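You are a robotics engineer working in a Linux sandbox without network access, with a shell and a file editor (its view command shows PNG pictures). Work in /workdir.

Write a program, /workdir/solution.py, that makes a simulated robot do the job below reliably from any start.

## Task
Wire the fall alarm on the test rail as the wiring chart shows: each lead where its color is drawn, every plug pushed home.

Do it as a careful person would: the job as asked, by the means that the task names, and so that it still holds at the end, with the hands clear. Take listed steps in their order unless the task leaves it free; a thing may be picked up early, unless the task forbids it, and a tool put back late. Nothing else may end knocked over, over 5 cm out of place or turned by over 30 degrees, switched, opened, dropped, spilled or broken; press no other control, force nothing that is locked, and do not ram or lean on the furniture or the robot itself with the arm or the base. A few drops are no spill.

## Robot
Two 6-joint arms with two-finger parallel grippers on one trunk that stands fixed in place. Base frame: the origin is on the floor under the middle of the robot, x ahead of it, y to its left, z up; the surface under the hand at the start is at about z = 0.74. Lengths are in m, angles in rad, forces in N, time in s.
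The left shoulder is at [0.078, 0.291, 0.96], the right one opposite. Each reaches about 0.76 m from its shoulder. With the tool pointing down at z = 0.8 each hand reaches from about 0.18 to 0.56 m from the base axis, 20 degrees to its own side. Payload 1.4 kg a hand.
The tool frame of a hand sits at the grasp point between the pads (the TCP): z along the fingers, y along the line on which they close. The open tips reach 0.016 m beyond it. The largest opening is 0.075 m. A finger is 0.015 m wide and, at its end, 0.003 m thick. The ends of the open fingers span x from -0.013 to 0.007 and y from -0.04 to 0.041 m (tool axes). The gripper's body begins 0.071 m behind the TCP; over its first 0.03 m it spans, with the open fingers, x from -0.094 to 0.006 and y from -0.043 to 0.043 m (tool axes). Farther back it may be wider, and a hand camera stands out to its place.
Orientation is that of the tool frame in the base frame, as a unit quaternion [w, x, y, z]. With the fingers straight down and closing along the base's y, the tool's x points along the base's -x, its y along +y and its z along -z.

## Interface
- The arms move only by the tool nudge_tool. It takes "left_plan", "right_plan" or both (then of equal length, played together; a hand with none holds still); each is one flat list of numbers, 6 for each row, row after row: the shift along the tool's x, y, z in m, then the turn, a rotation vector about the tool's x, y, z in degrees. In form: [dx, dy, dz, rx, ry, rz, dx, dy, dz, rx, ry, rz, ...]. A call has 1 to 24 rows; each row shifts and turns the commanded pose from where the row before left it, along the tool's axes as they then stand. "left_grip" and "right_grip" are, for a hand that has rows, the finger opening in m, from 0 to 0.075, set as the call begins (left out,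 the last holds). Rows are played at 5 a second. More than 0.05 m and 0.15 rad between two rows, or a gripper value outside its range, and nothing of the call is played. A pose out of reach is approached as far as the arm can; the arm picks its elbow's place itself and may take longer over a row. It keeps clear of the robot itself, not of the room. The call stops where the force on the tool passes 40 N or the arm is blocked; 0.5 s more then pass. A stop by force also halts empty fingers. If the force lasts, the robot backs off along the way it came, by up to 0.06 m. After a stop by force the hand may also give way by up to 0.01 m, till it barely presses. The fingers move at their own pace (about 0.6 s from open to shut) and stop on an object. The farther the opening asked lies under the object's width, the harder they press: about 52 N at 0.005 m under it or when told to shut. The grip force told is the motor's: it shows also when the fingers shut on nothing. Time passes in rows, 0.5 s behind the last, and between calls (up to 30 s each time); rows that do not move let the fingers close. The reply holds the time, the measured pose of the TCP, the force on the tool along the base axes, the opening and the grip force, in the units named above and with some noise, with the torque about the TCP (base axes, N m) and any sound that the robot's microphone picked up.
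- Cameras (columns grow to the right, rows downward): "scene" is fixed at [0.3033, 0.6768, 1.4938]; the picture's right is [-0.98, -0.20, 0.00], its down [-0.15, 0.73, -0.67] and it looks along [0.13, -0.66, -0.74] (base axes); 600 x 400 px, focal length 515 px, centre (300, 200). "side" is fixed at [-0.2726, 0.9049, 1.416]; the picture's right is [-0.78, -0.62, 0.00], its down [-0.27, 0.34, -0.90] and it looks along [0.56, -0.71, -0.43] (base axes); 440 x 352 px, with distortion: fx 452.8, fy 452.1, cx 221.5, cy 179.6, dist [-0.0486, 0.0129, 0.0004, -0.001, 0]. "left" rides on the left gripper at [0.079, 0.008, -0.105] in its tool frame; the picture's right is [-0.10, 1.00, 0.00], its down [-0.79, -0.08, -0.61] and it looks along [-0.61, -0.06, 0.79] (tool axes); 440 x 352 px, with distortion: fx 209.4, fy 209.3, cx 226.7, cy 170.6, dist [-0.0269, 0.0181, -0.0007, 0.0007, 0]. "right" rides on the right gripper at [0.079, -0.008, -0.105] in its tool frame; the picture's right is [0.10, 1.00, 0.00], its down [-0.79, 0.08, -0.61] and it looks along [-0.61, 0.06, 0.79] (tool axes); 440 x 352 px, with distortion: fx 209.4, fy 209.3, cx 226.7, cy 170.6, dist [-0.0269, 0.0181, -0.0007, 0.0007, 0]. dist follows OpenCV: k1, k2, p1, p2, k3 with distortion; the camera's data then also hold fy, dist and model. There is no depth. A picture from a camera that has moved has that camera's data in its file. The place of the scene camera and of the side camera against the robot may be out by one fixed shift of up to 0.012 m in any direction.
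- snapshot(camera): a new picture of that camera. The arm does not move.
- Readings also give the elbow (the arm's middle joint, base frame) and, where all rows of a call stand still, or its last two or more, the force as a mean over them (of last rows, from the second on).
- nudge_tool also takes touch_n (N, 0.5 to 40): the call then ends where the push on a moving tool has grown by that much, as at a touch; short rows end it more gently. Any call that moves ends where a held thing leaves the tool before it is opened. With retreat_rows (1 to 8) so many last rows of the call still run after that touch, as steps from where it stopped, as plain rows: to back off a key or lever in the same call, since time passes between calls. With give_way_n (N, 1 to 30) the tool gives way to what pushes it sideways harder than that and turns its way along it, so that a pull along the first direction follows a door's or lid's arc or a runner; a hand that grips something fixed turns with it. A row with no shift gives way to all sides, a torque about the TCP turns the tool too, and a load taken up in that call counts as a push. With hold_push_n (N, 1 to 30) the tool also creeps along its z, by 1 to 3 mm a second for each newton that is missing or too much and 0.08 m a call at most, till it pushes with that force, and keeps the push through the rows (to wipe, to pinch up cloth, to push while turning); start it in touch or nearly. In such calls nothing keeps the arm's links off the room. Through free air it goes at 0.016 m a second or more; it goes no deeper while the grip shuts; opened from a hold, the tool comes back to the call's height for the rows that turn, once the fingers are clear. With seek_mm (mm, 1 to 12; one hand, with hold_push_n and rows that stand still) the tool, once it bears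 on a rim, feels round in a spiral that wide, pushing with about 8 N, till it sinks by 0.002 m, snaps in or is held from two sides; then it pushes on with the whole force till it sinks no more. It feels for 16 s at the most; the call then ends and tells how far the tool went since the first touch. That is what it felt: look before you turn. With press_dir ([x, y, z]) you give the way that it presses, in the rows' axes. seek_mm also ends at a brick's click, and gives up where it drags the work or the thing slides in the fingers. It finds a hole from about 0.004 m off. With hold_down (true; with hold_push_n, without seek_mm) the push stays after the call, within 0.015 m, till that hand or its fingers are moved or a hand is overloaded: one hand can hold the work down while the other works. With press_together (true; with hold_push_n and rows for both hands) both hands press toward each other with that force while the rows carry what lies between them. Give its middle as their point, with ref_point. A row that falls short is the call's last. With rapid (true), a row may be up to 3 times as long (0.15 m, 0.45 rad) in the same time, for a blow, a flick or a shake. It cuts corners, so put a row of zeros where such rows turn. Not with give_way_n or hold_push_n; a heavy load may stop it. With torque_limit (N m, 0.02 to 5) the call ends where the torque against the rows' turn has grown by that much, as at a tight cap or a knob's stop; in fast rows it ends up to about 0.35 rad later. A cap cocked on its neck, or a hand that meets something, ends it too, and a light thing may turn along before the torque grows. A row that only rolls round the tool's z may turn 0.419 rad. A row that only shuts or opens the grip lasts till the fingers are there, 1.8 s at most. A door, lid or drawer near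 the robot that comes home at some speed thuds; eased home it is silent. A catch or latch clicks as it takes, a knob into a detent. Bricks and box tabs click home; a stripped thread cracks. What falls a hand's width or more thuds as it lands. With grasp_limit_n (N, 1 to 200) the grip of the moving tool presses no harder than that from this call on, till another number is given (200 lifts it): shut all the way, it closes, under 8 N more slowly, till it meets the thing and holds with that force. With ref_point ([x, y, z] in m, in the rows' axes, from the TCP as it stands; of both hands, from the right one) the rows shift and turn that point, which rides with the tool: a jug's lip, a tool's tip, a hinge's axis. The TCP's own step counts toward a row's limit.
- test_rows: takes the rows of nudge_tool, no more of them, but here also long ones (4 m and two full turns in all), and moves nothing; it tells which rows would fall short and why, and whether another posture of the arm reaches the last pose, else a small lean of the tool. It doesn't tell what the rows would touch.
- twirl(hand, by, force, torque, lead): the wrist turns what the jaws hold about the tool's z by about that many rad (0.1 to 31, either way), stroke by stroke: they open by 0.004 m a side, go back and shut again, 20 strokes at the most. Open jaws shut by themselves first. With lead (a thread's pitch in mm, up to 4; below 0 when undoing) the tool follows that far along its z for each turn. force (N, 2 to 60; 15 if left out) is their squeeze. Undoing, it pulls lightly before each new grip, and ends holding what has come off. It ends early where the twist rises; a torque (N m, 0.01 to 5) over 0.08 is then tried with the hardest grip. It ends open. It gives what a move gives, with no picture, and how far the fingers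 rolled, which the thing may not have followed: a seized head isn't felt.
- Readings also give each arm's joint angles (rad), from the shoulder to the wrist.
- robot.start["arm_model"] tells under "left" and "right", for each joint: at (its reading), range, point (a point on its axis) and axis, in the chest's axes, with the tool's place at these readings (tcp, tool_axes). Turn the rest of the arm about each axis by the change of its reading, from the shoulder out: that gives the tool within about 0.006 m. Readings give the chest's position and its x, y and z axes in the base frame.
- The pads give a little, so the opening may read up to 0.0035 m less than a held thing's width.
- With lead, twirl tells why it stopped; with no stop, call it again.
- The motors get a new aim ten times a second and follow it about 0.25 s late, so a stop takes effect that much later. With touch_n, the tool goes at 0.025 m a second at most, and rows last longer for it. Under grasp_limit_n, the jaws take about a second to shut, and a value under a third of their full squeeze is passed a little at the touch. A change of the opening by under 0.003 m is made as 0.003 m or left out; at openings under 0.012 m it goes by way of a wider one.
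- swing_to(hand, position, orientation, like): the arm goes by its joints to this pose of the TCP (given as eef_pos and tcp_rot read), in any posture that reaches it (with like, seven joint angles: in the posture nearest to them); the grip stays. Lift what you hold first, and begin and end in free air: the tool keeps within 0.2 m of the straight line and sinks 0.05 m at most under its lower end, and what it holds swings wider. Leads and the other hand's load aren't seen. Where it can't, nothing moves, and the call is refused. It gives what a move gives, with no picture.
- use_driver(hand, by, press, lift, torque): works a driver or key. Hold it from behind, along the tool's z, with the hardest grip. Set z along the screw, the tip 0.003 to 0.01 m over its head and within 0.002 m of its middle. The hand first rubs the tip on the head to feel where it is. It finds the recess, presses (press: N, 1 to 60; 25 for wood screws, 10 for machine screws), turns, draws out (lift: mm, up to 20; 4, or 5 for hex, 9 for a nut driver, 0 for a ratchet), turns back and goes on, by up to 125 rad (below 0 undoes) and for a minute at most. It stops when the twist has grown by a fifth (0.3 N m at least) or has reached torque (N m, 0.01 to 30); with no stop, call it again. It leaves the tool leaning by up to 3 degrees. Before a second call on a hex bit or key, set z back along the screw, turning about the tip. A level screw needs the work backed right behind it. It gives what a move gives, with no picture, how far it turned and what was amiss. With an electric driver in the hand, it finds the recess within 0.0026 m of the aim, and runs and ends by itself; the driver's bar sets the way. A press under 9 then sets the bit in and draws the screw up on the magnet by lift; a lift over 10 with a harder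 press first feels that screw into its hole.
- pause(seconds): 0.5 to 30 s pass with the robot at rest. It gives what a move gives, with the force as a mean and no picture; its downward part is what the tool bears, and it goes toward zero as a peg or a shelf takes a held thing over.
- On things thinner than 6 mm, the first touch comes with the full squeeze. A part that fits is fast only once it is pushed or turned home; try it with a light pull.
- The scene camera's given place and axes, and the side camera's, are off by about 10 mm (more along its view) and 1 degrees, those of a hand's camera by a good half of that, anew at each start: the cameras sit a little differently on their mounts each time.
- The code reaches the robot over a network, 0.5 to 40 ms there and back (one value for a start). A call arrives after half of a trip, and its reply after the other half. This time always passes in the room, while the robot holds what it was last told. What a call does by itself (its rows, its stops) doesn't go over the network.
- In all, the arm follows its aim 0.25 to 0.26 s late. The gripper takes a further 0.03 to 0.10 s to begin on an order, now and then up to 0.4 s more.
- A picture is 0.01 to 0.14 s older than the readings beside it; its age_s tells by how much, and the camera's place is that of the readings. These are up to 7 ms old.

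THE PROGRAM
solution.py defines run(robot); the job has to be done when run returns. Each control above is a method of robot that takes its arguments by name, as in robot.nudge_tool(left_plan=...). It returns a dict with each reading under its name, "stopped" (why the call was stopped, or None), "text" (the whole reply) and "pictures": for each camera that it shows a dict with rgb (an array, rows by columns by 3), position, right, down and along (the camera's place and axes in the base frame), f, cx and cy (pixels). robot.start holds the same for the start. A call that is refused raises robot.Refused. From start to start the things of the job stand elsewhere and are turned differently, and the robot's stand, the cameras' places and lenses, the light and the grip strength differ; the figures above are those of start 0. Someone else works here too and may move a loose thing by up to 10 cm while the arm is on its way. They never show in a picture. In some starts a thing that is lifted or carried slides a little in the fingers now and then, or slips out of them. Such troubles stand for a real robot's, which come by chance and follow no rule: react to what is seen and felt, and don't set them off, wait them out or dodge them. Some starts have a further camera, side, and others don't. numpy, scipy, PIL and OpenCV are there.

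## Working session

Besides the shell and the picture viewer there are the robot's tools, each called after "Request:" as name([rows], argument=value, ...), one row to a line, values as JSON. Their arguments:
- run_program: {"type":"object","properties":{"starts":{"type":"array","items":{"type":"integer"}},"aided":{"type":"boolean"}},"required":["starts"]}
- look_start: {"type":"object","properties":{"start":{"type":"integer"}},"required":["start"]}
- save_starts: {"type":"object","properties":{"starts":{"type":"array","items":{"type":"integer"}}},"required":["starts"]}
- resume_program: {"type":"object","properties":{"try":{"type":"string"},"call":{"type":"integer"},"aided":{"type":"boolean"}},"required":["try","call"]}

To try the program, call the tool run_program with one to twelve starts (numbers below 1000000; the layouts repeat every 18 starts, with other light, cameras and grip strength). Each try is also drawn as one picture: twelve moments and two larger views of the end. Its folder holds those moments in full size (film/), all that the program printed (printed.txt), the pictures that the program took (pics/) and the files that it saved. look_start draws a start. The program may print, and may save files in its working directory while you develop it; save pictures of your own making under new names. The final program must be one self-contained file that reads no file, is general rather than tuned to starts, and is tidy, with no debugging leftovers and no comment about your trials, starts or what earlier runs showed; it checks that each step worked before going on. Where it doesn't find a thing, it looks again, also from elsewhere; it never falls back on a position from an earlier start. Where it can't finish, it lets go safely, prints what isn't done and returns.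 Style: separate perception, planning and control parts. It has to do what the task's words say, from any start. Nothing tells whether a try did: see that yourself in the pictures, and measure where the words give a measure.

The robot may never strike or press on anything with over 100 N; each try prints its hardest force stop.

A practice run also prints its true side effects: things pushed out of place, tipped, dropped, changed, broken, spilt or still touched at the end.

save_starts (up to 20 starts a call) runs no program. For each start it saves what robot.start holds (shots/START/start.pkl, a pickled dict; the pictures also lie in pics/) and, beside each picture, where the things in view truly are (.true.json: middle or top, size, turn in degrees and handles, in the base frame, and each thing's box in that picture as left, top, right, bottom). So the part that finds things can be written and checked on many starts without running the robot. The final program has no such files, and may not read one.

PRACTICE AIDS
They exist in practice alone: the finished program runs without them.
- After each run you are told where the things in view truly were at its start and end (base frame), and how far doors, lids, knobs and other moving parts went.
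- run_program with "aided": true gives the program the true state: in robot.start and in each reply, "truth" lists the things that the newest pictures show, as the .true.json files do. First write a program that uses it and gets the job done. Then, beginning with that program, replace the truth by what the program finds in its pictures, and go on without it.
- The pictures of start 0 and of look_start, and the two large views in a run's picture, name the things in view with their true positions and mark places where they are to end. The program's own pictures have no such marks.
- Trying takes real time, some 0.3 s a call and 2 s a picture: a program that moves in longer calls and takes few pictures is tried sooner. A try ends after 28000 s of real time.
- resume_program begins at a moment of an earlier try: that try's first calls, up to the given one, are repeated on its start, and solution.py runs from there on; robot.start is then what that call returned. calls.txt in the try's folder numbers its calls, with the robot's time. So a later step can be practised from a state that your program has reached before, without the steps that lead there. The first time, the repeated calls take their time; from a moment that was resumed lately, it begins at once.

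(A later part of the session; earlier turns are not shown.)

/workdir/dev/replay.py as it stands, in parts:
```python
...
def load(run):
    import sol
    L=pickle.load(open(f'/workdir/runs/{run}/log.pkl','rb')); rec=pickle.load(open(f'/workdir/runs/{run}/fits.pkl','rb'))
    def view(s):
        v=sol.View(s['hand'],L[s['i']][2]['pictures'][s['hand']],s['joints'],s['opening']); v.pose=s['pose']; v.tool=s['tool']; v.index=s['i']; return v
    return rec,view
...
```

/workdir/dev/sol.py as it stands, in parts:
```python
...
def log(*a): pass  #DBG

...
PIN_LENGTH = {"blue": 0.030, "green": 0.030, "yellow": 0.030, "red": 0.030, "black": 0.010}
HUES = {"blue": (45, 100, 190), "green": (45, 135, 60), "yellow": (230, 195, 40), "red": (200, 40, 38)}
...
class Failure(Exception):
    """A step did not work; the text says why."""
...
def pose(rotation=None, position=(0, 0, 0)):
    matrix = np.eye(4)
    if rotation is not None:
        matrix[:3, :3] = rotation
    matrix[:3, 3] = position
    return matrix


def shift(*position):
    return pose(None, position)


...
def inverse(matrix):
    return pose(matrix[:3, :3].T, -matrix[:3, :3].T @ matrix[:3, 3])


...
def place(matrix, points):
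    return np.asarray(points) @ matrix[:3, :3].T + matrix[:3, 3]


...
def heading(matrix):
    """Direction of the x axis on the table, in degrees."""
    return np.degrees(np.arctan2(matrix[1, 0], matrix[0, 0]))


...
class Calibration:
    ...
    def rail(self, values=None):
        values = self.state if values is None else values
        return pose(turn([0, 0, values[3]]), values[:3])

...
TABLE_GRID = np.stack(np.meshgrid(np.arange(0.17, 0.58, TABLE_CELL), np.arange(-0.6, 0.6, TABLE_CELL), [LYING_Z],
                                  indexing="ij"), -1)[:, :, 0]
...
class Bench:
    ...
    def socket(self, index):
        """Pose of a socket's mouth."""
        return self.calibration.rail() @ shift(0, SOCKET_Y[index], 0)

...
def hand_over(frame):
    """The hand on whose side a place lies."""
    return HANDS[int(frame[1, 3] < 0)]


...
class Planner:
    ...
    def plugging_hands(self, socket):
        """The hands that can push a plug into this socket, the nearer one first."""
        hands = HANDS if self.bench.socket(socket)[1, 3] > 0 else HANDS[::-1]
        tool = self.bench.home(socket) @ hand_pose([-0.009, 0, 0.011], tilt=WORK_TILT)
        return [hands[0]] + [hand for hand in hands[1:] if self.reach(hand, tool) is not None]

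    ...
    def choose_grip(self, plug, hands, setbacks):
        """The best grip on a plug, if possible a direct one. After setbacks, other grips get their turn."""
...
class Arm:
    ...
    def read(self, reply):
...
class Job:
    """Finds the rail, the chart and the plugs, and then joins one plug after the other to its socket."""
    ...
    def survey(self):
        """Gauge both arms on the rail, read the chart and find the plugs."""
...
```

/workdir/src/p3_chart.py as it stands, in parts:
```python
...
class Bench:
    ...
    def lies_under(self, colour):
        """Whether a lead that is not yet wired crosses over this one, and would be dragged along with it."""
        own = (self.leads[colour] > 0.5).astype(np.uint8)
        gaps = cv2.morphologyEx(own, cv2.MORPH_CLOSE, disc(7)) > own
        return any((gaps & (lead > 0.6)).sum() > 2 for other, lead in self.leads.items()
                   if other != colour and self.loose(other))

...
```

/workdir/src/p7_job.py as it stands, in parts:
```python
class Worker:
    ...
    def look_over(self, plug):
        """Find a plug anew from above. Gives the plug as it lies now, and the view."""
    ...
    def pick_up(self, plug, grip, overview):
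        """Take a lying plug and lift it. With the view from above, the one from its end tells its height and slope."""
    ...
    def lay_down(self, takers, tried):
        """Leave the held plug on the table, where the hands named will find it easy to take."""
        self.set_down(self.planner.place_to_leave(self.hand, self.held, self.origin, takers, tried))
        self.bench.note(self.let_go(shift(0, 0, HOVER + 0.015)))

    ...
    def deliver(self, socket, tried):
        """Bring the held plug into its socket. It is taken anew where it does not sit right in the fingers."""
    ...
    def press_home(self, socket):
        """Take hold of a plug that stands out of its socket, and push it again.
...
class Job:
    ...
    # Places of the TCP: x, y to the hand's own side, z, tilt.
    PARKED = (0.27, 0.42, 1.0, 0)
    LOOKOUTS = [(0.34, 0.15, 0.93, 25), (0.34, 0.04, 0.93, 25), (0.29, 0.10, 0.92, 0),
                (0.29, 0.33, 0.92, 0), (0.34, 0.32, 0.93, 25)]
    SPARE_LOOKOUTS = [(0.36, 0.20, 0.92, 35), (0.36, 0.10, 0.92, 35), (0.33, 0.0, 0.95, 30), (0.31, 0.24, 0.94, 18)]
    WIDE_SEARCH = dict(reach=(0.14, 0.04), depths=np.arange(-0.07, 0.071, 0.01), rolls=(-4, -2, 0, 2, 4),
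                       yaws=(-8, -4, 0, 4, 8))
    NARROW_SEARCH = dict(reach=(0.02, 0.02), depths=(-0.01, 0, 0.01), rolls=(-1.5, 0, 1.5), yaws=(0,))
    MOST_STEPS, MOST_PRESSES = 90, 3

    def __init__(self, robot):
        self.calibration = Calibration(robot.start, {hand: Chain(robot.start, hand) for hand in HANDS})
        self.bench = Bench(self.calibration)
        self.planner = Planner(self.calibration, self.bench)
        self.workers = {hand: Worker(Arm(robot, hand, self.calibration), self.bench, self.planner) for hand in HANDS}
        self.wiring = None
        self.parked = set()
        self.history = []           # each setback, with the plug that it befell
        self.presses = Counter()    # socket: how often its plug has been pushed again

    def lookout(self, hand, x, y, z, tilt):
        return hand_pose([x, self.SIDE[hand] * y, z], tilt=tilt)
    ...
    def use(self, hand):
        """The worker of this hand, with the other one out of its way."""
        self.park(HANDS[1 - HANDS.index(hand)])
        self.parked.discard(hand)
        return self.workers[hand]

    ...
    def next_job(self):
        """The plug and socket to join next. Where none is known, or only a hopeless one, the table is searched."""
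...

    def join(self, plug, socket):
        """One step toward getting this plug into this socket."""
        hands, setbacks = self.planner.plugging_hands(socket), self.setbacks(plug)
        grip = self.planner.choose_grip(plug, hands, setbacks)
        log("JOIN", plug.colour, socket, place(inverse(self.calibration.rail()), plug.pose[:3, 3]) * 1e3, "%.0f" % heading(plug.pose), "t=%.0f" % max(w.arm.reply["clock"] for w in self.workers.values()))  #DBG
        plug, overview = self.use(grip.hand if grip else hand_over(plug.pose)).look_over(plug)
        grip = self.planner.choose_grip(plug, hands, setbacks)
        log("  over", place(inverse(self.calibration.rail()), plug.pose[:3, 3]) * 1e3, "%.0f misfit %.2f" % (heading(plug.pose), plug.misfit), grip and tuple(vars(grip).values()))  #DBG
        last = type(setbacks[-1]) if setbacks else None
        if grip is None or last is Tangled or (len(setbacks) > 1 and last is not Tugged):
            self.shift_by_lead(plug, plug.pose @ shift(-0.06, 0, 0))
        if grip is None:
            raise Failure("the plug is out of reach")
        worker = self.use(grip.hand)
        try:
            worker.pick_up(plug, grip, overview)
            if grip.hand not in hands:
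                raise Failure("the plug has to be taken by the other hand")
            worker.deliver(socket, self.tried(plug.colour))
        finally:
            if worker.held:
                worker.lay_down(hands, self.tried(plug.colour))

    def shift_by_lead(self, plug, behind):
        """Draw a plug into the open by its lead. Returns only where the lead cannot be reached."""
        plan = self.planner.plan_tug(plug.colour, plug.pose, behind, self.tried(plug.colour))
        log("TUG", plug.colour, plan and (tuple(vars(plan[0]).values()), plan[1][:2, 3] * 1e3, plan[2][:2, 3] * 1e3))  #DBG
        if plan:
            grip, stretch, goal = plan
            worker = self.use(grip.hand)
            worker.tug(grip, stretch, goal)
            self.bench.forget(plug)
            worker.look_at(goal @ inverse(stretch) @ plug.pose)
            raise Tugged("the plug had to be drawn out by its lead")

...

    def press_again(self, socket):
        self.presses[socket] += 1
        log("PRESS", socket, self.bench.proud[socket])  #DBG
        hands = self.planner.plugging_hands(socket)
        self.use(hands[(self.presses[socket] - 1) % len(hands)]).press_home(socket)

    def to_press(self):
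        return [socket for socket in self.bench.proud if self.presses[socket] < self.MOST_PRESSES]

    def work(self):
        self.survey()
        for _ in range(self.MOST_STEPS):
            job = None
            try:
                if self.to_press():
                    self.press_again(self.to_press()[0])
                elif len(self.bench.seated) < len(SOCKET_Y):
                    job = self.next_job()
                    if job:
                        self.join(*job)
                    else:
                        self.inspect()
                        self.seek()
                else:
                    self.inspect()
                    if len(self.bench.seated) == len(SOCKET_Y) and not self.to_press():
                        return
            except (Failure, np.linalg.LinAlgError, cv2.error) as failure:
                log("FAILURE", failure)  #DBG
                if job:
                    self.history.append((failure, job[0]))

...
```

```bash
cd /workdir; cat src/p3_chart.py src/p6_control.py
```

```text
# ---- the chart -----------------------------------------------------------------------

def read_chart(view, rail):
    """The colours that the chart draws at the ten sockets, from left to right, or None.

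    Below the drawn units a level line crosses one stroke for each socket, at known spacings.
    """
    cell, colours = 0.001, list(PIN_LENGTH)
    grid = front_grid(np.arange(0.5, -0.5, -cell), np.arange(0.25, -0.05, -2 * cell)) + rail[:3, 3] + [0.24, 0, 0]
    image, seen = view.sample(view.rgb, grid)
    seen &= view.sample(view.gripper_mask(3).astype(np.uint8), grid)[0] == 0
    image = cv2.GaussianBlur(image, (0, 0), sigmaX=1.0, sigmaY=1.5)
    paper = cv2.morphologyEx(image, cv2.MORPH_CLOSE, np.ones((1, 17), np.uint8))
    ink = cv2.blur(1 - image / np.maximum(paper, 1), (5, 1))
    strength = np.linalg.norm(ink, axis=2)
    inks = np.array([1 - np.minimum(np.divide(HUES.get(colour, (0, 0, 0)), 225), 1) for colour in colours])
    label = (ink @ (inks / np.linalg.norm(inks, axis=1, keepdims=True)).T).argmax(2)
    stroke = seen & (strength > 0.15) & (strength >= cv2.dilate(strength, np.ones((1, 15), np.uint8)))
    label = cv2.dilate(np.where(stroke, label + 1, 0).astype(np.uint8), np.ones((1, 9), np.uint8))
    weights = np.r_[0, 11 ** np.arange(len(colours))].astype(np.int32)
    tally, votes = weights[label], Counter()
    for span, swivel in itertools.product(range(280, 460, 3), np.arange(-4, 5)):
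        columns = np.round(CHART_SPACING * (1 + 0.03 * swivel * (1 - CHART_SPACING)) * span).astype(int)
        rows = np.round(8 - 3.5 * swivel * (CHART_SPACING - 0.5)).astype(int)
        total = sum(tally[row:row - 17, column:column - span - 1] for row, column in zip(rows, columns))
        for top, first in np.argwhere(total == 2 * weights.sum()):
            votes[tuple(colours[index - 1] for index in label[top + rows, first + columns])] += 1
    if not votes:
        return None
    order, count = votes.most_common(1)[0]
    return order if count >= 20 and count > 0.8 * sum(votes.values()) else None


# ---- what is known of the bench ------------------------------------------------------

FARTHEST_VIEW = 0.9
PLAIN_GAP = 0.004       # the least gap behind a plug that shows from where the hand lets go of it
LEAST_GAP = 0.0009      # the least gap that shows from above


class Bench:
    """Which plugs and leads lie where on the table, and which plugs sit in their sockets."""

    def __init__(self, calibration):
        self.calibration = calibration
        self.lying = []
        self.seated = {}        # socket: colour
        self.snapped = set()    # the sockets whose plugs have been heard to snap home
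        self.proud = {}         # socket: how far its plug stands out, where it is not known to be home
        self.leads = {colour: np.zeros(TABLE_GRID.shape[:2], np.float32) for colour in PIN_LENGTH}

    def socket(self, index):
        """Pose of a socket's mouth."""
        return self.calibration.rail() @ shift(0, SOCKET_Y[index], 0)

    def home(self, index):
        """Pose of a plug that is pushed home."""
        return self.socket(index) @ shift(-BODY_LENGTH / 2, 0, 0)

    def blockers(self):
        return [(plug_parts(), self.home(index)) for index in self.seated]

    def loose(self, colour):
        """How many plugs of this colour are not in a socket."""
        return 2 - list(self.seated.values()).count(colour)

    def hidden(self, view):
        mask = view.gripper_mask(2)
        for parts, frame in self.blockers():
            if place(inverse(view.pose), frame[:3, 3])[2] > 0.03:
                mask |= view.shadow(parts, frame, 3)
        return mask

    def note(self, view):
        """Take in the plugs and leads that a view shows on the table, and forget those that are gone."""
        view.hidden = self.hidden(view)
        covered, seen = view.sample(view.hidden.astype(np.uint8), TABLE_GRID)
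        sight = view.pose[:3, 3] - TABLE_GRID
        seen &= (covered == 0) & (sight[..., 2] > 0.6 * np.linalg.norm(sight, axis=-1))
        seen &= place(inverse(self.calibration.rail()), TABLE_GRID)[..., 0] < 0
        for colour, lead in self.leads.items():
            lead[seen] = view.sample(view.cover(colour), TABLE_GRID)[0][seen]
        for colour in filter(self.loose, PIN_LENGTH):
            known = [plug for plug in self.lying if plug.colour == colour and not is_gone(view, plug)]
            found = [plug for plug in find_lying_plugs(view, colour, self.calibration.rail())
                     if plug.range < FARTHEST_VIEW and not any(is_better_known(other, plug) for other in known)]
            kept = []
            for plug in sorted(found, key=doubt) + known:
                if all(distance(plug.pose, other.pose) > 0.015 for other in kept):
                    kept.append(plug)
            self.lying = [plug for plug in self.lying if plug.colour != colour] + kept[:self.loose(colour) + 1]

    def note_socket(self, view, socket, colour, tolerance):
        """Take in whether a view shows a plug in this socket, and whether it stands out by more than the tolerance."""
        gap = measure_seated(view, colour, self.home(socket), 0.3 if socket in self.seated else 0.7)
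        log("   socket", socket, gap)  #DBG
        if gap is None:
            return
        heard = socket in self.snapped and gap < PLAIN_GAP
        self.vacate(socket)
        if gap < np.inf:
            self.seat(socket, colour, heard, None if heard and gap < tolerance else gap)

    def seat(self, socket, colour, snapped, gap):
        """Note a plug in a socket, with the gap behind it where it is not home."""
        self.seated[socket] = colour
        if snapped:
            self.snapped.add(socket)
        if gap is not None:
            self.proud[socket] = gap

    def vacate(self, socket):
        self.seated.pop(socket, None)
        self.proud.pop(socket, None)
        self.snapped.discard(socket)

    def clutter(self, points, but=None):
        """The share of these points on the table that leads cover, leaving out one colour."""
        cells = np.round((points[:, :2] - TABLE_GRID[0, 0, :2]) / TABLE_CELL).astype(int)
        rows, columns = np.clip(cells, 0, np.array(TABLE_GRID.shape[:2]) - 1).T
        return sum(lead[rows, columns].mean() for colour, lead in self.leads.items() if colour != but)

    def is_crossed(self, plug):
        """Whether a lead runs across the front part of a plug, so that lifting the plug might hook it."""
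        front = BODY_LENGTH / 2 + PIN_LENGTH[plug.colour]
        return (self.clutter(place(plug.pose, patch(0, front, 0.008)), but=plug.colour) > 0.04
                or self.clutter(place(plug.pose, patch(0.024, front + 0.004, 0.008))) > 0.12)

    def lies_under(self, colour):
        """Whether a lead that is not yet wired crosses over this one, and would be dragged along with it."""
        own = (self.leads[colour] > 0.5).astype(np.uint8)
        gaps = cv2.morphologyEx(own, cv2.MORPH_CLOSE, disc(7)) > own
        return any((gaps & (lead > 0.6)).sum() > 2 for other, lead in self.leads.items()
                   if other != colour and self.loose(other))

    def stretches(self, colour):
        """Poses on the straight, bare stretches of a lead, with x along it."""
        cells, found = TABLE_GRID[self.leads[colour] > 0.5], []
        for cell in cells[::5]:
            near = cells[np.linalg.norm(cells - cell, axis=1) < 0.015]
            if len(near) > 12:
                spreads, axes = np.linalg.eigh(np.cov(near[:, :2].T))
                if spreads[0] < 0.0025 ** 2 and spreads[1] > 0.0065 ** 2:
                    found.append(shift(*near.mean(0)) @ spin(z=np.degrees(np.arctan2(axes[1, 1], axes[0, 1]))))
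        return found

    def nearest(self, plug, reach):
        """The known plug that this one has most likely become, or None."""
        same = [other for other in self.lying if other.colour == plug.colour and distance(other.pose, plug.pose) < reach]
        return min(same, key=lambda other: distance(other.pose, plug.pose), default=None)

    def forget(self, plug):
        self.lying = [other for other in self.lying
                      if other.colour != plug.colour or distance(other.pose, plug.pose) > 0.015]


def patch(back, front, half_width):
    """Points that fill a level rectangle."""
    xs, ys = np.arange(back, front + 1e-6, 0.002), np.arange(-half_width, half_width + 1e-6, 0.004)
    return np.array(list(itertools.product(xs, ys, [0])))


def doubt(plug):
    return plug.misfit + 0.3 * plug.range


def is_better_known(known, seen):
    """Whether a new sight of a plug is a poorer one that tells nothing new."""
    return doubt(known) + 0.06 < doubt(seen) and distance(known.pose, seen.pose) < 0.025 * seen.range


def is_gone(view, plug):
    """Whether the view shows the place of a plug, but not the plug."""
    if viewing_range(view, plug.pose) > FARTHEST_VIEW or not view.inside(view.project(plug.pose[:3, 3]), 10):
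        return False
    outline, hidden = view.shadow(plug_parts()[:1], plug.pose), view.hidden
    return hidden[outline].mean() < 0.3 and view.cover(plug.colour)[outline & ~hidden].mean() < 0.3


# ---- a plug in the fingers -----------------------------------------------------------

def between_pads(plug):
    """A plug's pose in the tool frame once the pads have squared it up."""
    along, across = plug[:3, 0] * [1, 0, 1], [0, np.sign(plug[1, 1]), 0]
    along /= np.linalg.norm(along)
    return pose(np.c_[along, across, np.cross(along, across)], plug[:3, 3] * [1, 0, 1])


def outline_support(view, colour, frame, shifts, hidden):
    """How much of a plug's outline the picture bears out, in pixels, for each of some shifts of the plug."""
    points, normals = outline_samples(view, frame)
    pixels = view.project(place(frame, points + shifts[:, None])) - GLARE * normals

    def beside(image, offset):
        across = (pixels + offset * normals).astype(np.float32)
        return cv2.remap(image, across[..., 0], across[..., 1], cv2.INTER_LINEAR)

    light, cover = view.whiteness(), view.cover(colour)
    edge = np.clip((beside(light, 0.8) - beside(light, -0.8)) / 0.2, 0, 1)
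    filled = np.where(normals[:, 1] < 0.3, beside(cover, -1.5) - 0.5, 0) - beside(cover, 1.5)
    return ((edge + filled) * (1 - beside(hidden.astype(np.float32), 0.8))).sum(1)


def measure_held(view, held):
    """The held plug in the tool frame. It has most likely stayed as it was, but may have slid or tipped."""
    frame, hidden = view.tool @ between_pads(held.pose), view.gripper_mask(0)
    along, up = np.meshgrid(np.arange(-6, 6.1, 2), np.arange(-9, 9.1, 0.4))
    shifts = np.c_[along.ravel(), 0 * up.ravel(), up.ravel()] / 1000
    slides = np.linalg.norm(shifts * [600, 0, 900], axis=1)
    found = []
    for pitch in np.arange(-24, 24.1, 1.0):
        support = outline_support(view, held.colour, frame @ spin(y=pitch), shifts, hidden)
        support -= np.minimum(slides ** 2, 6 + slides) + min(pitch ** 2, 10 + abs(pitch) / 3)
        found.append((support.max(), frame @ spin(y=pitch) @ shift(*shifts[support.argmax()])))
    for start in (max(found, key=lambda entry: entry[0])[1], frame):
        best = fit_edges(view, Plug(held.colour, start), [0.0015, 0.0005, 0.001, 0.02, 0.012, 0.01], (1.5, 1.2))
        if best.misfit < 0.45:
            break
    return Plug(held.colour, inverse(view.tool) @ best.pose, best.misfit)


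def measure_slide(view, plug):
    """How far a plug between the loosened fingers has slid along the table; zero where the view does not tell."""
    shifts = np.array(list(itertools.product(np.arange(-18, 18.1), np.arange(-2, 2.1), (-0.5, 0.5)))) / 1000
    support = outline_support(view, plug.colour, plug.pose, shifts, view.gripper_mask(0)) - 150 * np.abs(shifts[:, 0])
    log("   loose", shifts[support.argmax()] * 1e3, "%.0f" % support.max())  #DBG
    return shifts[support.argmax(), 0] if support.max() > 20 else 0.0


def shows_pin(view, held):
    """Whether the end of a held plug that faces the camera bears the bare pin, and not the tail."""
    frame = view.tool @ held.pose
    spot = view.shadow([pin_part(held.colour)], frame @ spin(z=180)) & view.shadow(plug_parts(), frame)
    spot = cv2.erode(spot.astype(np.uint8), disc(1)).astype(bool) & ~view.veiled(held.colour)
    log("   tail cover %.2f of %d" % (view.cover(held.colour)[spot].mean() if spot.any() else -1, spot.sum()))  #DBG
    return spot.sum() > 40 and view.cover(held.colour)[spot].mean() < 0.7


def measure_seated(view, colour, home, least_cover):
    """How far a plug stands out from its home; infinite where it is not there, None where the view does not tell."""
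    body, hidden = view.shadow(plug_parts()[:1], home), view.gripper_mask(0)
    if not view.inside(view.project(home[:3, 3]), 20) or hidden[body].mean() > 0.4:
        return None
    gaps = np.arange(-0.003, PIN_LENGTH[colour], 0.0005)
    shifts = np.array([[-gap, side, 0] for gap in gaps for side in (-0.001, 0, 0.001)])
    bodies = place(home, patch(-0.013, 0.013, 0.004) + shifts[:, None])
    covers = view.sample(np.where(hidden, np.float32(0.5), view.cover(colour)), bodies)[0].mean(1)
    best = np.where(covers >= 0.8 * covers.max(), outline_support(view, colour, home, shifts, hidden), -np.inf).argmax()
    body = view.shadow(plug_parts()[:1], home @ shift(*shifts[best]))
    log("   seated? gap %.1f fill %.2f range %.2f" % (-shifts[best, 0] * 1e3, view.cover(colour)[body & ~hidden].mean(), viewing_range(view, home)))  #DBG
    return -shifts[best, 0] if view.cover(colour)[body & ~hidden].mean() > least_cover else np.inf


def tip_of(plug):
    return plug.pose @ shift(BODY_LENGTH / 2 + PIN_LENGTH[plug.colour], 0, 0)


def tipped(plug, rise):
    """A plug's pose after it has turned about its rear end, so that its tip has risen by this much."""
    angle = np.degrees(rise / (BODY_LENGTH + PIN_LENGTH[plug.colour]))
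    return plug.pose @ shift(-BODY_LENGTH / 2, 0, 0) @ spin(y=-angle) @ shift(BODY_LENGTH / 2, 0, 0)


# ======================================================================================
# Control
# ======================================================================================

class Arm:
    """Moves one arm along joint paths and makes up for the friction of its soft joints."""

    SLACK = np.radians([0.15, 0.85, 0.6, 0.85, 0.6, 0.55])     # how far each joint trails its command
    FINE = np.radians([0.03, 0.04, 0.05, 0.08, 0.1, 0.15])    # smaller errors of a joint are left alone
    JERK = np.radians([0.05, 0.12, 0.12, 0.17, 0.2, 0.25])    # how far a sticking joint may miss a small step
    STIFFNESS = np.array([80, 80, 80, 10, 10, 10])            # N m / rad
    LASTING_FORCE = 21                                        # a harder push is soon stopped as blocked
    MAX_ROWS = 24

    def __init__(self, robot, hand, calibration):
        self.robot, self.hand, self.calibration = robot, hand, calibration
        self.chain = calibration.chains[hand]
        self.side = np.zeros(6)         # the way each joint was last driven
        self.snapped = False            # whether a catch has been heard to take
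        self.read(robot.start)
        self.commanded = self.joints    # where the last move left the command

    def read(self, reply):
        joints = np.array(reply[f"{self.hand}_joint angles"])[Chain.JOINTS]
        tool, slope = self.chain.slopes(joints)
        slope, rounding = slope[:3], np.array(reply[f"{self.hand}_eef_pos"]) - tool[:3, 3]
        self.joints = joints + slope.T @ np.linalg.solve(slope @ slope.T + 0.04 * np.eye(3), rounding)
        self.width = reply[f"{self.hand}_grip_width"]
        self.force = np.array(reply.get(f"{self.hand}_mean force", reply[f"{self.hand}_wrist_force"]))  #DBG
        self.reply = reply  #DBG

    def tool(self):
        return self.calibration.tool(self.hand, self.joints)

    def joints_for(self, tool):
        return self.calibration.joints_for(self.hand, tool, self.joints)[0]

    def command(self):
        """The joints' present command in free air, as the readings tell it."""
        return self.joints + self.SLACK * self.side

    def rows(self, start, end, pace):
        """The rows that lead the command from one set of joint angles to another."""
        for count in itertools.count(1):
            poses = [self.chain.forward(start + (end - start) * i / count) for i in range(count + 1)]
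            rows = np.array([difference(a, b) for a, b in zip(poses, poses[1:])])
            if np.linalg.norm(rows[:, :3], axis=1).max() < pace and np.linalg.norm(rows[:, 3:], axis=1).max() < 0.14:
                return list(rows)

    def play(self, commands, pace=0.04, still=4, opening=None):
        """Lead the command through these joint angles, the first being where it stands. False if stopped."""
        rows = [row for pair in zip(commands, commands[1:]) for row in self.rows(*pair, pace)] + [np.zeros(6)] * still
        grip = {} if opening is None else {f"{self.hand}_grip": float(opening)}
        for first in range(0, len(rows), self.MAX_ROWS):
            plan = np.array(rows[first:first + self.MAX_ROWS]) * np.repeat([1, 180 / np.pi], 3)
            try:
                reply = self.robot.nudge_tool(**{f"{self.hand}_plan": plan.ravel().tolist()}, **grip)
            except self.robot.Refused as refusal:
                raise Failure(f"a move was refused: {refusal}") from refusal
            self.read(reply)
            self.snapped |= any(sound in str(reply.get("heard")) for sound in ("snap", "click"))
            if reply.get("heard"): log("   heard", reply["heard"])  #DBG
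            if reply["stopped"]:
                log("   STOP", self.hand, reply["stopped"][:70], self.force)  #DBG
                self.side, self.commanded = np.zeros(6), self.joints
                return False
        self.commanded = commands[-1]
        return True

    def follow(self, path, **options):
        """Bring the joints along a path of joint angles. False if stopped."""
        commands, aim = [self.command()], self.joints
        for joints in path:
            moves = np.abs(joints - aim) > self.FINE
            self.side = np.where(moves, np.sign(joints - aim), self.side)
            aim = np.where(moves, joints, aim)
            commands.append(aim + self.SLACK * self.side)
        return self.play(commands, **options)

    def line(self, goal, start=None):
        """Joint path of a straight move of the true tool."""
        start = self.tool() if start is None else start
        span = difference(start, goal)
        count = int(np.ceil(max(np.linalg.norm(span[:3]) / 0.025, np.linalg.norm(span[3:]) / 0.1, 1e-9)))
        path = [self.joints]
        for i in range(count):
            path.append(self.calibration.joints_for(self.hand, start @ step(span * (i + 1) / count), path[-1])[0])
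        return path[1:]

    def small_step(self, goal, point, tolerances):
        """Joint angles that best bring a frame on the tool to its goal, sparing joints that would jerk."""
        frame = self.tool() @ point
        _, points, axes = self.chain.walk(self.joints)
        slope = np.vstack([np.cross(axes, frame[:3, 3] - points) @ frame[:3, :3], axes @ frame[:3, :3]]).reshape(2, 6, 3)
        slope = np.hstack(slope).T / tolerances[:, None]
        error = difference(frame, goal) / tolerances
        best = error @ error, np.zeros(6)
        for used in map(np.array, itertools.product((False, True), repeat=6)):
            change = np.linalg.pinv(slope * used) @ error
            jerk = self.JERK * used * np.where(change * self.side > 0, 1, 2)
            cost = ((slope @ change - error) ** 2).sum() + ((slope * jerk) ** 2).sum()
            best = min(best, (cost, change), key=lambda entry: entry[0])
        return self.joints + best[1]

    def stroke(self, start, point, direction, feed, force, down):
        """Feed the tool from a pose along a direction, while a point of it presses ahead and down (N).

        The soft wrist takes up the whole force first, and the stiff joints then sweep from behind to
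        ahead. The other way round, the push would pass beside the pin and wedge it. False if stopped.
        """
        def ahead(way):
            return self.joints_for(shift(*way * direction) @ start)

        tool, points, axes = self.chain.walk(self.calibration.true_joints(self.hand, self.joints))
        levers = place(tool, point) - points
        brace = np.cross(axes, levers) @ (direction * force - levers[3] / levers[3, 2] * down) / self.STIFFNESS
        change = ahead(0.01) - ahead(0)
        self.side = np.where(np.abs(change) > self.FINE, np.sign(change), 0)
        slack, brief = self.SLACK * self.side, force > self.LASTING_FORCE
        behind = [ahead(-0.003) - slack + brace] * (1 if brief else 2)
        sweep = [ahead(way) + slack + brace for way in np.linspace(-0.003, feed + 0.003, 2 if brief else 9)]
        return self.play([self.commanded, *behind, *sweep, ahead(feed / 2)], still=2)

    def relax(self):
        """Stop pressing on what the tool touches."""
        self.play([self.commanded, self.joints], still=0)
        self.side = np.zeros(6)

    def grip(self, opening):
        return self.play([self.commanded], still=3, opening=opening)

    def picture(self):
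        return View(self.hand, self.robot.snapshot(camera=self.hand)["pictures"][self.hand], self.joints, self.width)
```

```bash
cd /workdir; python3 - <<'EOF'
import re
p='src/p7_job.py'
s=open(p).read()
old=s[s.index("    def join(self, plug, socket):"):s.index("    def shift_by_lead(self, plug, behind):")]
new='''    def join(self, plug, socket):
        """One step toward getting this plug into this socket. A closer look may put another plug first, once."""
        setbacks = self.setbacks(plug)
        grip = self.planner.choose_grip(plug, self.planner.plugging_hands(socket), setbacks)
        log("JOIN", plug.colour, socket, place(inverse(self.calibration.rail()), plug.pose[:3, 3]) * 1e3, "%.0f" % heading(plug.pose), "t=%.0f" % max(w.arm.reply["clock"] for w in self.workers.values()))  #DBG
        plug, overview = self.use(grip.hand if grip else hand_over(plug.pose)).look_over(plug)
        first, its_socket = self.planner.next_job(self.wiring, self.setbacks)
        self.put_off = first is not plug and not self.put_off
        if self.put_off:
            log("  PUT OFF")  #DBG
        else:
            self.fetch(plug, its_socket if first is plug else socket, overview, setbacks)

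    def fetch(self, plug, socket, overview, setbacks):
        """Take a plug that has just been seen from above to its socket, or else to a better place."""
        hands = self.planner.plugging_hands(socket)
        grip = self.planner.choose_grip(plug, hands, setbacks)
        log("  over", socket, place(inverse(self.calibration.rail()), plug.pose[:3, 3]) * 1e3, "%.0f misfit %.2f" % (heading(plug.pose), plug.misfit), grip and tuple(vars(grip).values()))  #DBG
        last = type(setbacks[-1]) if setbacks else None
        if grip is None or last is Tangled or (len(setbacks) > 1 and last is not Tugged):
            self.shift_by_lead(plug, plug.pose @ shift(-0.06, 0, 0))
        if grip is None:
            raise Failure("the plug is out of reach")
        worker = self.use(grip.hand)
        try:
            worker.pick_up(plug, grip, overview)
            if grip.hand not in hands:
                raise Failure("the plug has to be taken by the other hand")
            worker.deliver(socket, self.tried(plug.colour))
        finally:
            if worker.held:
                worker.lay_down(hands, self.tried(plug.colour))

'''
s=s.replace(old,new)
old=s[s.index("    def press_again(self, socket):"):s.index("    def work(self):")]
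new='''    def press_again(self, socket):
        """Push a plug that stands out. Where it has to be drawn out, it is in turn put in anew and laid down."""
        hands, tried = self.planner.plugging_hands(socket), self.tried(self.bench.seated[socket])
        worker = self.use(hands[self.presses[socket] % len(hands)])
        self.presses[socket] += 1
        log("PRESS", socket, self.bench.proud[socket])  #DBG
        try:
            worker.press_home(socket)
            if worker.held and self.presses[socket] % 2:
                worker.deliver(socket, tried)
        finally:
            if worker.held:
                worker.lay_down(hands, tried)

    def to_press(self):
        return [socket for socket in self.bench.proud
                if self.presses[socket] < self.MOST_PRESSES[socket in self.bench.snapped]]

'''
s=s.replace(old,new)
s=s.replace('''    MOST_STEPS, MOST_PRESSES = 90, 3
''','''    MOST_STEPS = 110
    MOST_PRESSES = {False: 6, True: 2}      # by whether the plug has been heard to snap home
''')
s=s.replace('''        self.presses = Counter()    # socket: how often its plug has been pushed again
''','''        self.presses = Counter()    # socket: how often its plug has been pushed again
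        self.put_off = False        # whether the last plug looked at was left for later
''')
open(p,'w').write(s)
EOF
dev/build.sh dev; python3 dev/lint.py dev/sol.py | grep -v "unused local"; cat /tmp/t1.py; cat dev/summ.sh
```

```text
attr? start 1479
attr? start 1968
attr? Refused 1517
attr? nudge_tool 1516
attr? start 1968
attr? snapshot 1592
long 671 122
long 965 121
long 1324 125
long 1553 121
import sys,pickle,time,numpy as np
sys.path.insert(0,'/workdir/dev')
import sol; from sol import *
from resume import restore
np.set_printoptions(suppress=True,linewidth=200,precision=1)
run_='017_start27'
L=pickle.load(open(f'runs/{run_}/log.pkl','rb'))
class R: start=L[0][2]; Refused=RuntimeError
job=restore(vars(sol),R(),run_,24)
# rebuild lead map from survey pictures
for i in range(25):
    n,kw,rep=L[i]
    if n=='snapshot':
        h=kw['camera']; arm=job.workers[h].arm; arm.read([l[2] for l in L[:i] if f'{h}_joint angles' in l[2]][-1])
        v=View(h,rep['pictures'][h],arm.joints,arm.width); job.calibration.settle(v); job.bench.note(v)
P=job.planner; rail=job.calibration.rail(); print(rail[:3,3])
for p in job.bench.lying:
    hands=P.plugging_hands([s for s in range(10) if job.wiring[s]==p.colour][0])
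    t=time.time(); g=P.direct_grip(p.pose,hands); t1=time.time()-t
    t=time.time(); c=P.choose_grip(p,hands,[]); t2=time.time()-t
    print(p.colour,place(inverse(rail),p.pose[:3,3])*1e3,'%.0f'%heading(p.pose),g and (g.hand,g.lean),'%.2f'%t1,c and tuple(vars(c).values()),'%.2f'%t2,job.bench.is_crossed(p))
    t=time.time(); pl=P.plan_tug(p.colour,p.pose,p.pose@shift(-.06,0,0),[]); print('   tug',pl and (tuple(vars(pl[0]).values()),pl[1][:2,3]*1e3,pl[2][:2,3]*1e3),'%.2f'%(time.time()-t))
    if c:
        held=Plug(p.colour,inverse(c.tool(p.pose,PICK_OPENING))@p.pose)
        t=time.time(); r=P.place_to_regrip(c.hand,held,p.pose,[]); print('   rest',place(inverse(rail),r[:3,3])*1e3,'%.0f'%heading(r),'%.2f'%(time.time()-t))
t=time.time(); j=P.next_job(job.wiring,job.setbacks); print(j[0].colour,j[1],time.time()-t)
for c in PIN_LENGTH:
    t=time.time(); f=P.hiding_place(c); print(c,f[:2,3],time.time()-t)
print('---')
p=job.bench.lying[7]
for hand in HANDS:
  for lean in LEANS[:7]:
    g=Grip(hand,lean=lean); tool=g.tool(p.pose,PICK_OPENING); print(hand,lean,job.calibration.joints_for(hand,tool,job.calibration.chains[hand].zero,-0.2),P.grip_room(g,p.pose))
print(job.calibration.chains['right'].low,job.calibration.chains['right'].high)
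im=np.zeros(TABLE_GRID.shape[:2]+(3,))+1
for c,l in job.bench.leads.items(): im=im*(1-l[...,None])+l[...,None]*np.array(HUES.get(c,(0,0,0)))/255
cv2.imwrite('v/m.png',cv2.resize((im[::-1,::-1,::-1]*255).astype(np.uint8),None,fx=2,fy=2,interpolation=cv2.INTER_NEAREST))
#!/bin/bash
# summ.sh RUN: the main events of a run's log
grep -E "JOIN|PRESS|FAILURE|left [0-9] [N]|STOP|lay down|REV|heard t|TUG|SEEK|crossed|caught|REGRIP|loose|tug w|lean" /workdir/runs/$1/log.txt | cut -c1-125
```

```bash
cd /workdir; cat src/p1_geometry.py
```

```text
"""Wire the fall alarm on the test rail as its wiring chart shows.

The marks printed on the rail's units serve as a gauge: each picture of a hand camera that shows
some of them tells where that hand really is. Every plug is found on the table, picked up, measured
in the fingers, lined up with its socket, pushed home and checked.

Parts: known shapes, geometry, perception, planning, control, the job.
"""
import functools
import itertools
from collections import Counter
from dataclasses import dataclass, replace

import cv2
import numpy as np
S = np.r_[[1e3] * 3, [57.3] * 3]  #DBG
def log(*a): pass  #DBG

# ======================================================================================
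# Known shapes (m)
# ======================================================================================

HANDS = ("left", "right")
TABLE_Z = 0.74

# Rail frame: origin in the middle of the row of sockets, x into the units, y to the left, z up.
SOCKET_HEIGHT = 0.0395
SOCKET_Y = np.array([365, 270, 156, 110, 64, -64, -110, -156, -280, -405]) / 1000
# Units: middle y, width, top.
UNITS = np.array([[365, 70, 52], [270, 70, 52], [110, 156, 82], [-110, 156, 82],
                  [-280, 80, 52], [-405, 90, 52]]) / 1000
# Dark marks on the units' fronts: y, z, half width, half height. The sockets come first.
MARKS = np.vstack([
    [[y, 0, 0.0035, 0.0035] for y in SOCKET_Y],
    np.array([
        [366.0, 41.3, 10.2, 3.8], [365.1, 30.1, 20.7, 3.8], [365.8, 16.3, 11.2, 4.1],
        [269.3, 41.3, 17.6, 3.8], [270.3, 30.0, 20.7, 3.8], [270.8, 16.3, 11.2, 4.1],
        [156.5, 67.6, 21.0, 6.6], [86.3, 68.2, 41.1, 6.6], [109.6, 43.6, 48.0, 9.2],
        [157.1, 16.1, 11.2, 4.1], [108.8, 16.2, 18.4, 4.1], [65.4, 15.5, 14.8, 4.1],
        [-85.8, 68.1, 44.2, 6.9], [-154.8, 68.4, 20.7, 6.9], [-110.7, 44.0, 33.5, 10.0],
        [-63.6, 15.9, 12.0, 4.1], [-111.2, 16.1, 16.6, 4.1], [-156.7, 16.3, 19.2, 4.1],
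        [-279.9, 41.3, 17.1, 4.1], [-279.7, 30.0, 17.1, 4.1], [-278.4, 15.9, 19.7, 4.1],
        [-404.2, 41.4, 26.1, 4.1], [-404.2, 30.1, 16.1, 4.1], [-404.3, 16.2, 13.0, 4.1],
    ]) / 1000])
PRINT_DEPTH = 0.0005            # the print lies this far behind the sockets' mouths
# Where the chart draws the sockets, as shares of the way from the first to the last.
CHART_SPACING = np.array([0, 0.128, 0.277, 0.337, 0.398, 0.560, 0.620, 0.680, 0.842, 1])

# Plug frame: origin in the middle of the body, x along the pin.
BODY_LENGTH, BODY_WIDTH, BODY_EDGE = 0.032, 0.015, 0.003
TAIL_LENGTH, TAIL_RADII = 0.010, (0.005, 0.0023)
PIN_RADIUS = 0.0032
PIN_LENGTH = {"blue": 0.030, "green": 0.030, "yellow": 0.030, "red": 0.030, "black": 0.010}
HUES = {"blue": (45, 100, 190), "green": (45, 135, 60), "yellow": (230, 195, 40), "red": (200, 40, 38)}

# Sections of a finger in the tool frame: z, near x, far x, thickness.
FINGER = np.array([[16, 6.0, -6, 2.7], [-8, 6.4, -24, 6.9], [-43, 6.7, -51, 21], [-56, 6.8, -90, 25.5]]) / 1000
FINGER_BACK = np.array([-6, -24, -62, -90]) / 1000      # how far these sections reach when they meet an edge
PALM = np.array([[6, 42], [-19, 43], [-44, 43], [-69, 41], [-90, 38], [-95, 15]]) / 1000      # half its outline
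FINGER_TIP = np.array([0, 0, 0.016])
WIDE_OPEN = 0.075


class Failure(Exception):
    """A step did not work; the text says why."""


class Tangled(Failure):
    """Something lies between the fingers and the plug, most likely a lead."""


class Tugged(Failure):
    """The plug could not be taken as it lay, and its lead has been pulled to shift it."""


# ======================================================================================
# Geometry
# ======================================================================================

def turn(vector):
    """Rotation matrix of a rotation vector."""
    return cv2.Rodrigues(np.asarray(vector, float))[0]


def turn_vector(rotation):
    """Rotation vector of a rotation matrix."""
    axis = (rotation - rotation.T)[[2, 0, 1], [1, 2, 0]] / 2
    sine, cosine = np.linalg.norm(axis), (np.trace(rotation) - 1) / 2
    if sine > 1e-6:
        return axis * np.arctan2(sine, cosine) / sine
    return axis if cosine > 0 else cv2.Rodrigues(rotation)[0].ravel()


def pose(rotation=None, position=(0, 0, 0)):
    matrix = np.eye(4)
    if rotation is not None:
        matrix[:3, :3] = rotation
    matrix[:3, 3] = position
    return matrix


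def shift(*position):
    return pose(None, position)


def spin(x=0.0, y=0.0, z=0.0):
    """Pose turned about z, then the new y, then the new x (degrees)."""
    x, y, z = np.radians([x, y, z])
    return pose(turn([0, 0, z]) @ turn([0, y, 0]) @ turn([x, 0, 0]))


def step(six):
    """Pose of a shift and a rotation vector."""
    return pose(turn(six[3:]), six[:3])


def inverse(matrix):
    return pose(matrix[:3, :3].T, -matrix[:3, :3].T @ matrix[:3, 3])


def difference(start, end):
    """The step, in the axes of start, that leads from start to end."""
    change = inverse(start) @ end
    return np.r_[change[:3, 3], turn_vector(change[:3, :3])]


def place(matrix, points):
    return np.asarray(points) @ matrix[:3, :3].T + matrix[:3, 3]


def distance(first, second):
    return np.linalg.norm(first[:3, 3] - second[:3, 3])


def heading(matrix):
    """Direction of the x axis on the table, in degrees."""
    return np.degrees(np.arctan2(matrix[1, 0], matrix[0, 0]))


def upright(matrix):
    """The same place and x axis, with the y axis level."""
    return shift(*matrix[:3, 3]) @ spin(z=heading(matrix), y=-np.degrees(np.arcsin(matrix[2, 0])))


def wrap(degrees):
    return (degrees + 180) % 360 - 180


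def squared_up(columns):
    left, _, right = np.linalg.svd(np.array(columns, float).T)
    return left @ right


def quaternion_turn(quaternion):
    w, vector = quaternion[0], np.array(quaternion[1:], float)
    sine = np.linalg.norm(vector)
    return turn(vector * 2 * np.arctan2(sine, w) / max(sine, 1e-12))


def jacobian(function, x, value, size=1e-5):
    return np.array([(function(x + size * unit) - value) / size for unit in np.eye(len(x))]).T


def fit(residuals, start, mean, covariance, rounds=6, outlier=2.0):
    """Robust least squares under a Gaussian prior; gives the estimate and its covariance."""
    x, prior = np.array(start, float), np.linalg.inv(covariance)
    for _ in range(rounds):
        value = residuals(x)
        slope = jacobian(residuals, x, value)
        weighted = slope.T / (1 + (value / outlier) ** 2)
        covariance = np.linalg.inv(weighted @ slope + prior)
        change = covariance @ (weighted @ value + prior @ (x - mean))
        x -= change
        if np.abs(change).max() < 2e-5:
            break
    return x, covariance


class Chain:
    """Kinematics of one arm, as its motors tell them."""

    JOINTS = [0, 1, 3, 4, 5, 6]
    LINK_MASSES = np.array([1.2, 1.0, 0.45, 0.4, 0.75])

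    def __init__(self, start, hand):
        model = start["arm_model"][hand]
        chest = pose(squared_up(start["chest axes"]), start["chest position"])
        self.zero = np.array(model["at"])[self.JOINTS]
        self.low, self.high = np.array(model["range"])[self.JOINTS].T
        self.points = place(chest, np.array(model["point"])[self.JOINTS])
        axes = np.array(model["axis"])[self.JOINTS] @ chest[:3, :3].T
        self.axes = axes / np.linalg.norm(axes, axis=1, keepdims=True)
        self.tool = chest @ pose(squared_up(model["tool_axes"]), model["tcp"])

    def walk(self, joints):
        """Tool pose, and a point and the direction of each joint's axis."""
        rotation, origin = np.eye(3), np.zeros(3)
        points, axes = np.empty((6, 3)), np.empty((6, 3))
        for i, angle in enumerate(joints - self.zero):
            points[i], axes[i] = rotation @ self.points[i] + origin, rotation @ self.axes[i]
            rotation = rotation @ turn(self.axes[i] * angle)
            origin = points[i] - rotation @ self.points[i]
        return pose(rotation, origin) @ self.tool, points, axes

    def forward(self, joints):
        return self.walk(joints)[0]

    def slopes(self, joints):
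        """Tool pose and its Jacobian in base axes."""
        tool, points, axes = self.walk(joints)
        return tool, np.vstack([np.cross(axes, tool[:3, 3] - points).T, axes.T])

    def solve(self, goal, joints, margin=0.0):
        """Joint angles for a tool pose, sought from the given ones, and whether they reach it."""
        scale = np.array([1, 1, 1, 0.2, 0.2, 0.2])
        for _ in range(25):
            tool, slope = self.slopes(joints)
            error = scale * np.r_[goal[:3, 3] - tool[:3, 3], turn_vector(goal[:3, :3] @ tool[:3, :3].T)]
            if np.linalg.norm(error) < 2e-5:
                break
            slope *= scale[:, None]
            change = np.linalg.solve(slope.T @ slope + 2e-5 * np.eye(6), slope.T @ error)
            change *= min(1.0, 0.5 / np.abs(change).max())
            before, joints = joints, np.clip(joints + change, self.low + margin, self.high - margin)
            if np.abs(joints - before).max() < 1e-4:
                break
        return joints, np.linalg.norm(error) < 5e-4

    def weight_torques(self, joints):
        tool, points, axes = self.walk(joints)
        middles = np.array([(points[1] + points[2]) / 2, (points[2] + points[3]) / 2, points[4], points[5],
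                            place(tool, [-0.035, 0, -0.11])])
        levers = np.array([self.LINK_MASSES[max(i - 1, 0):] @ (middles[max(i - 1, 0):] - points[i])
                           for i in range(6)])
        return 9.81 * (axes[:, 1] * levers[:, 0] - axes[:, 0] * levers[:, 1])


def ring(x, radius, count=8):
    angles = np.arange(count) * 2 * np.pi / count
    return np.c_[np.full(count, x), radius * np.cos(angles), radius * np.sin(angles)]


def corners(low, high):
    return np.array(list(itertools.product(*zip(low, high))), float)


def plug_parts():
    """The coloured parts of a plug, each as the corners of a convex solid: body and tail."""
    half = np.array([BODY_LENGTH, BODY_WIDTH, BODY_WIDTH]) / 2
    outward = corners([0, 0, 0], [1, 1, 1])[1:]
    reaches = half - BODY_EDGE + BODY_EDGE * outward / np.linalg.norm(outward, axis=1, keepdims=True)
    body = np.vstack([corners(-reach, reach) for reach in reaches])
    tail = np.vstack([ring(-half[0], TAIL_RADII[0]), ring(-half[0] - TAIL_LENGTH, TAIL_RADII[1])])
    return [body, tail]


def pin_part(colour):
    return np.vstack([ring(BODY_LENGTH / 2 + x, PIN_RADIUS) for x in (0, PIN_LENGTH[colour])])


def finger_parts(opening, sides=(1, -1)):
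    """The fingers as convex solids in the tool frame."""
    parts = []
    for side in sides:
        inner = opening / 2
        sections = [np.array([[near, side * inner, z], [far, side * inner, z],
                              [near, side * (inner + thick), z], [far, side * (inner + min(thick, 0.004)), z]])
                    for z, near, far, thick in FINGER]
        parts += [np.vstack(pair) for pair in zip(sections, sections[1:])]
    return parts


def palm_parts(opening):
    """What lies behind the fingers: their feet, the slide and the motor."""
    reach = opening / 2 + 0.03
    return [corners([-0.094, -reach, -0.072], [0.010, reach, -0.052]),
            corners([-0.098, -0.046, -0.092], [0.012, 0.046, -0.056]),
            corners([-0.098, -0.035, -0.20], [-0.008, 0.035, -0.09])]
```

```bash
cd /workdir; ls runs; cat dev/resume.py; cat dev/devmain.py; cat dev/rec.py
```

```text
002_start0
003_start0
003_start14
003_start3
004_start0
005_start0
006_start0
007_start0
008_start0
008_start1
008_start2
008_start3
008_start4
008_start5
008_start6
008_start7
008_start8
009_start0
010_start0
010_start1
010_start2
011_start0
012_start0
013_start0
014_start2
015_start2
016_start3
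017_start22
017_start23
017_start24
017_start25
017_start26
017_start27
018_start27
019_start28
019_start29
019_start30
019_start31
019_start32
019_start33
019_start34
019_start35
020_start27
021_start28
021_start33
021_start34
022_start51
022_start52
"""dev only: python3 dev/resume.py RUN CALL..: caches the program's state after these calls; restore() rebuilds a Job from it"""
import sys,pickle,types,copy,numpy as np
def plain(p): return None if p is None else dict(vars(p))
def capture(run,calls):
    L=pickle.load(open(f'/workdir/runs/{run}/log.pkl','rb'))
    src=open(f'/workdir/runs/{run}/solution.py').read().split('# ---- dev only')[0]
    m=types.ModuleType('old'); sys.modules['old']=m; exec(src,m.__dict__); jobs=[]
    init=m.Job.__init__
    def hook(s,r): init(s,r); jobs.append(s)
    m.Job.__init__=hook
    class Stop(BaseException): pass
    class R:
        start=L[0][2]; Refused=RuntimeError; i=0; done=False
        def __getattr__(s,name):
            def f(**kw):
                if R.done: raise Stop
                if R.i in calls:
                    j=jobs[0]; c=j.calibration
                    st=dict(start=L[0][2],cal={k:getattr(c,k) for k in ('state','covariance','mount','read_mount','last_joints')},
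                        lying=[plain(p) for p in j.bench.lying],seated=j.bench.seated,wiring=j.wiring,parked=j.parked,
                        arms={h:dict(held=plain(w.held),side=w.arm.side,commanded=w.arm.commanded) for h,w in j.workers.items()})
                    pickle.dump(st,open(f'/workdir/runs/{run}/state{R.i}.pkl','wb'))
                    if R.i==max(calls): R.done=True; raise Stop
                R.i+=1; assert L[R.i][0]==name,(R.i,name); return L[R.i][2]
            return f
    try: m.run(R())
    except Stop: pass
def restore(g,robot,run,call):
    st=pickle.load(open(f'/workdir/runs/{run}/state{call}.pkl','rb')); now=robot.start; robot.start=st['start']
    job=g['Job'](robot); robot.start=now; vars(job.calibration).update(st['cal'])
    def plug(d): return d and g['Plug'](**{k:v for k,v in d.items() if k in g['Plug'].__dataclass_fields__})
    job.bench.lying=[plug(d) for d in st['lying']]; job.bench.seated=st['seated']; job.wiring=st['wiring']; job.parked=st['parked']
    for h,w in job.workers.items():
        a=st['arms'][h]; w.held=plug(a['held']); w.arm.read(now); w.arm.side=a['side']; w.arm.commanded=a['commanded']
    return job
if __name__=='__main__': capture(sys.argv[1],[int(a) for a in sys.argv[2:]])


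# ---- dev only ----
import sys as _sys, traceback as _tb, pickle as _pk
_sys.path.insert(0,'/workdir/dev')
_run=run
def run(robot):
    from rec import Rec
    np.set_printoptions(suppress=True,linewidth=220,precision=1)
    f=open('log.txt','w'); robot=Rec(robot)
    def _log(*a): print('%d'%(len(robot.log)-1),*a,file=f,flush=True)
    globals()['log']=_log
    try: _run(robot)
    except Exception: _tb.print_exc()
    robot.save()
"""dev only: wraps the robot and logs every call (pictures stay in pics/ too)."""
import pickle, time, numpy as np
class Rec:
    def __init__(s,robot):
        s._r=robot; s.start=robot.start; s.Refused=robot.Refused; s.log=[('start',{},robot.start)]
    def __getattr__(s,name):
        f=getattr(s._r,name)
        def g(**kw):
            r=f(**kw); s.log.append((name,kw,r)); return r
        return g
    def save(s): pickle.dump(s.log,open('log.pkl','wb'))
```

```bash
cd /workdir; cat > /tmp/under.py <<'EOF'
import sys,pickle,time,numpy as np
sys.path.insert(0,'/workdir/dev')
import sol; from sol import *
tiles=[]
for run_ in sys.argv[1:]:
    L=pickle.load(open(f'runs/{run_}/log.pkl','rb'))
    class R:
        start=L[0][2]; Refused=RuntimeError; i=0
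        def __getattr__(s,name):
            def f(**kw):
                R.i+=1; assert L[R.i][0]==name,(R.i,name); return L[R.i][2]
            return f
    job=Job(R()); job.survey()
    under=[c for c in PIN_LENGTH if job.bench.lies_under(c)]
    t=time.time(); j=job.planner.next_job(job.wiring,job.setbacks); print(run_,R.i,under,j[0].colour,j[1],'%.1f'%(time.time()-t))
    im=np.zeros(TABLE_GRID.shape[:2]+(3,))+1
    for c,l in job.bench.leads.items(): im=im*(1-l[...,None])+l[...,None]*np.array(HUES.get(c,(0,0,0)))/255
    im=cv2.resize((im[::-1,::-1,::-1]*255).astype(np.uint8),None,fx=1.5,fy=1.5,interpolation=cv2.INTER_NEAREST)
    cv2.putText(im,run_[4:]+' '+' '.join(under),(5,15),0,.5,(0,0,0)); tiles.append(im)
    del L
while len(tiles)%2: tiles.append(tiles[0]*0)
cv2.imwrite('v/m.png',np.vstack([np.hstack(tiles[i:i+2]) for i in range(0,len(tiles),2)]))
EOF
python3 /tmp/under.py 022_start51 022_start52 021_start28 019_start29 019_start30 019_start31
```

```text
022_start51 30 ['blue', 'green', 'black'] red 6 0.5
022_start52 24 [] green 1 0.3
021_start28 26 [] green 1 0.4
019_start29 24 [] blue 2 0.4
019_start30 24 [] green 1 0.5
019_start31 24 ['green', 'black'] red 8 0.6
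```

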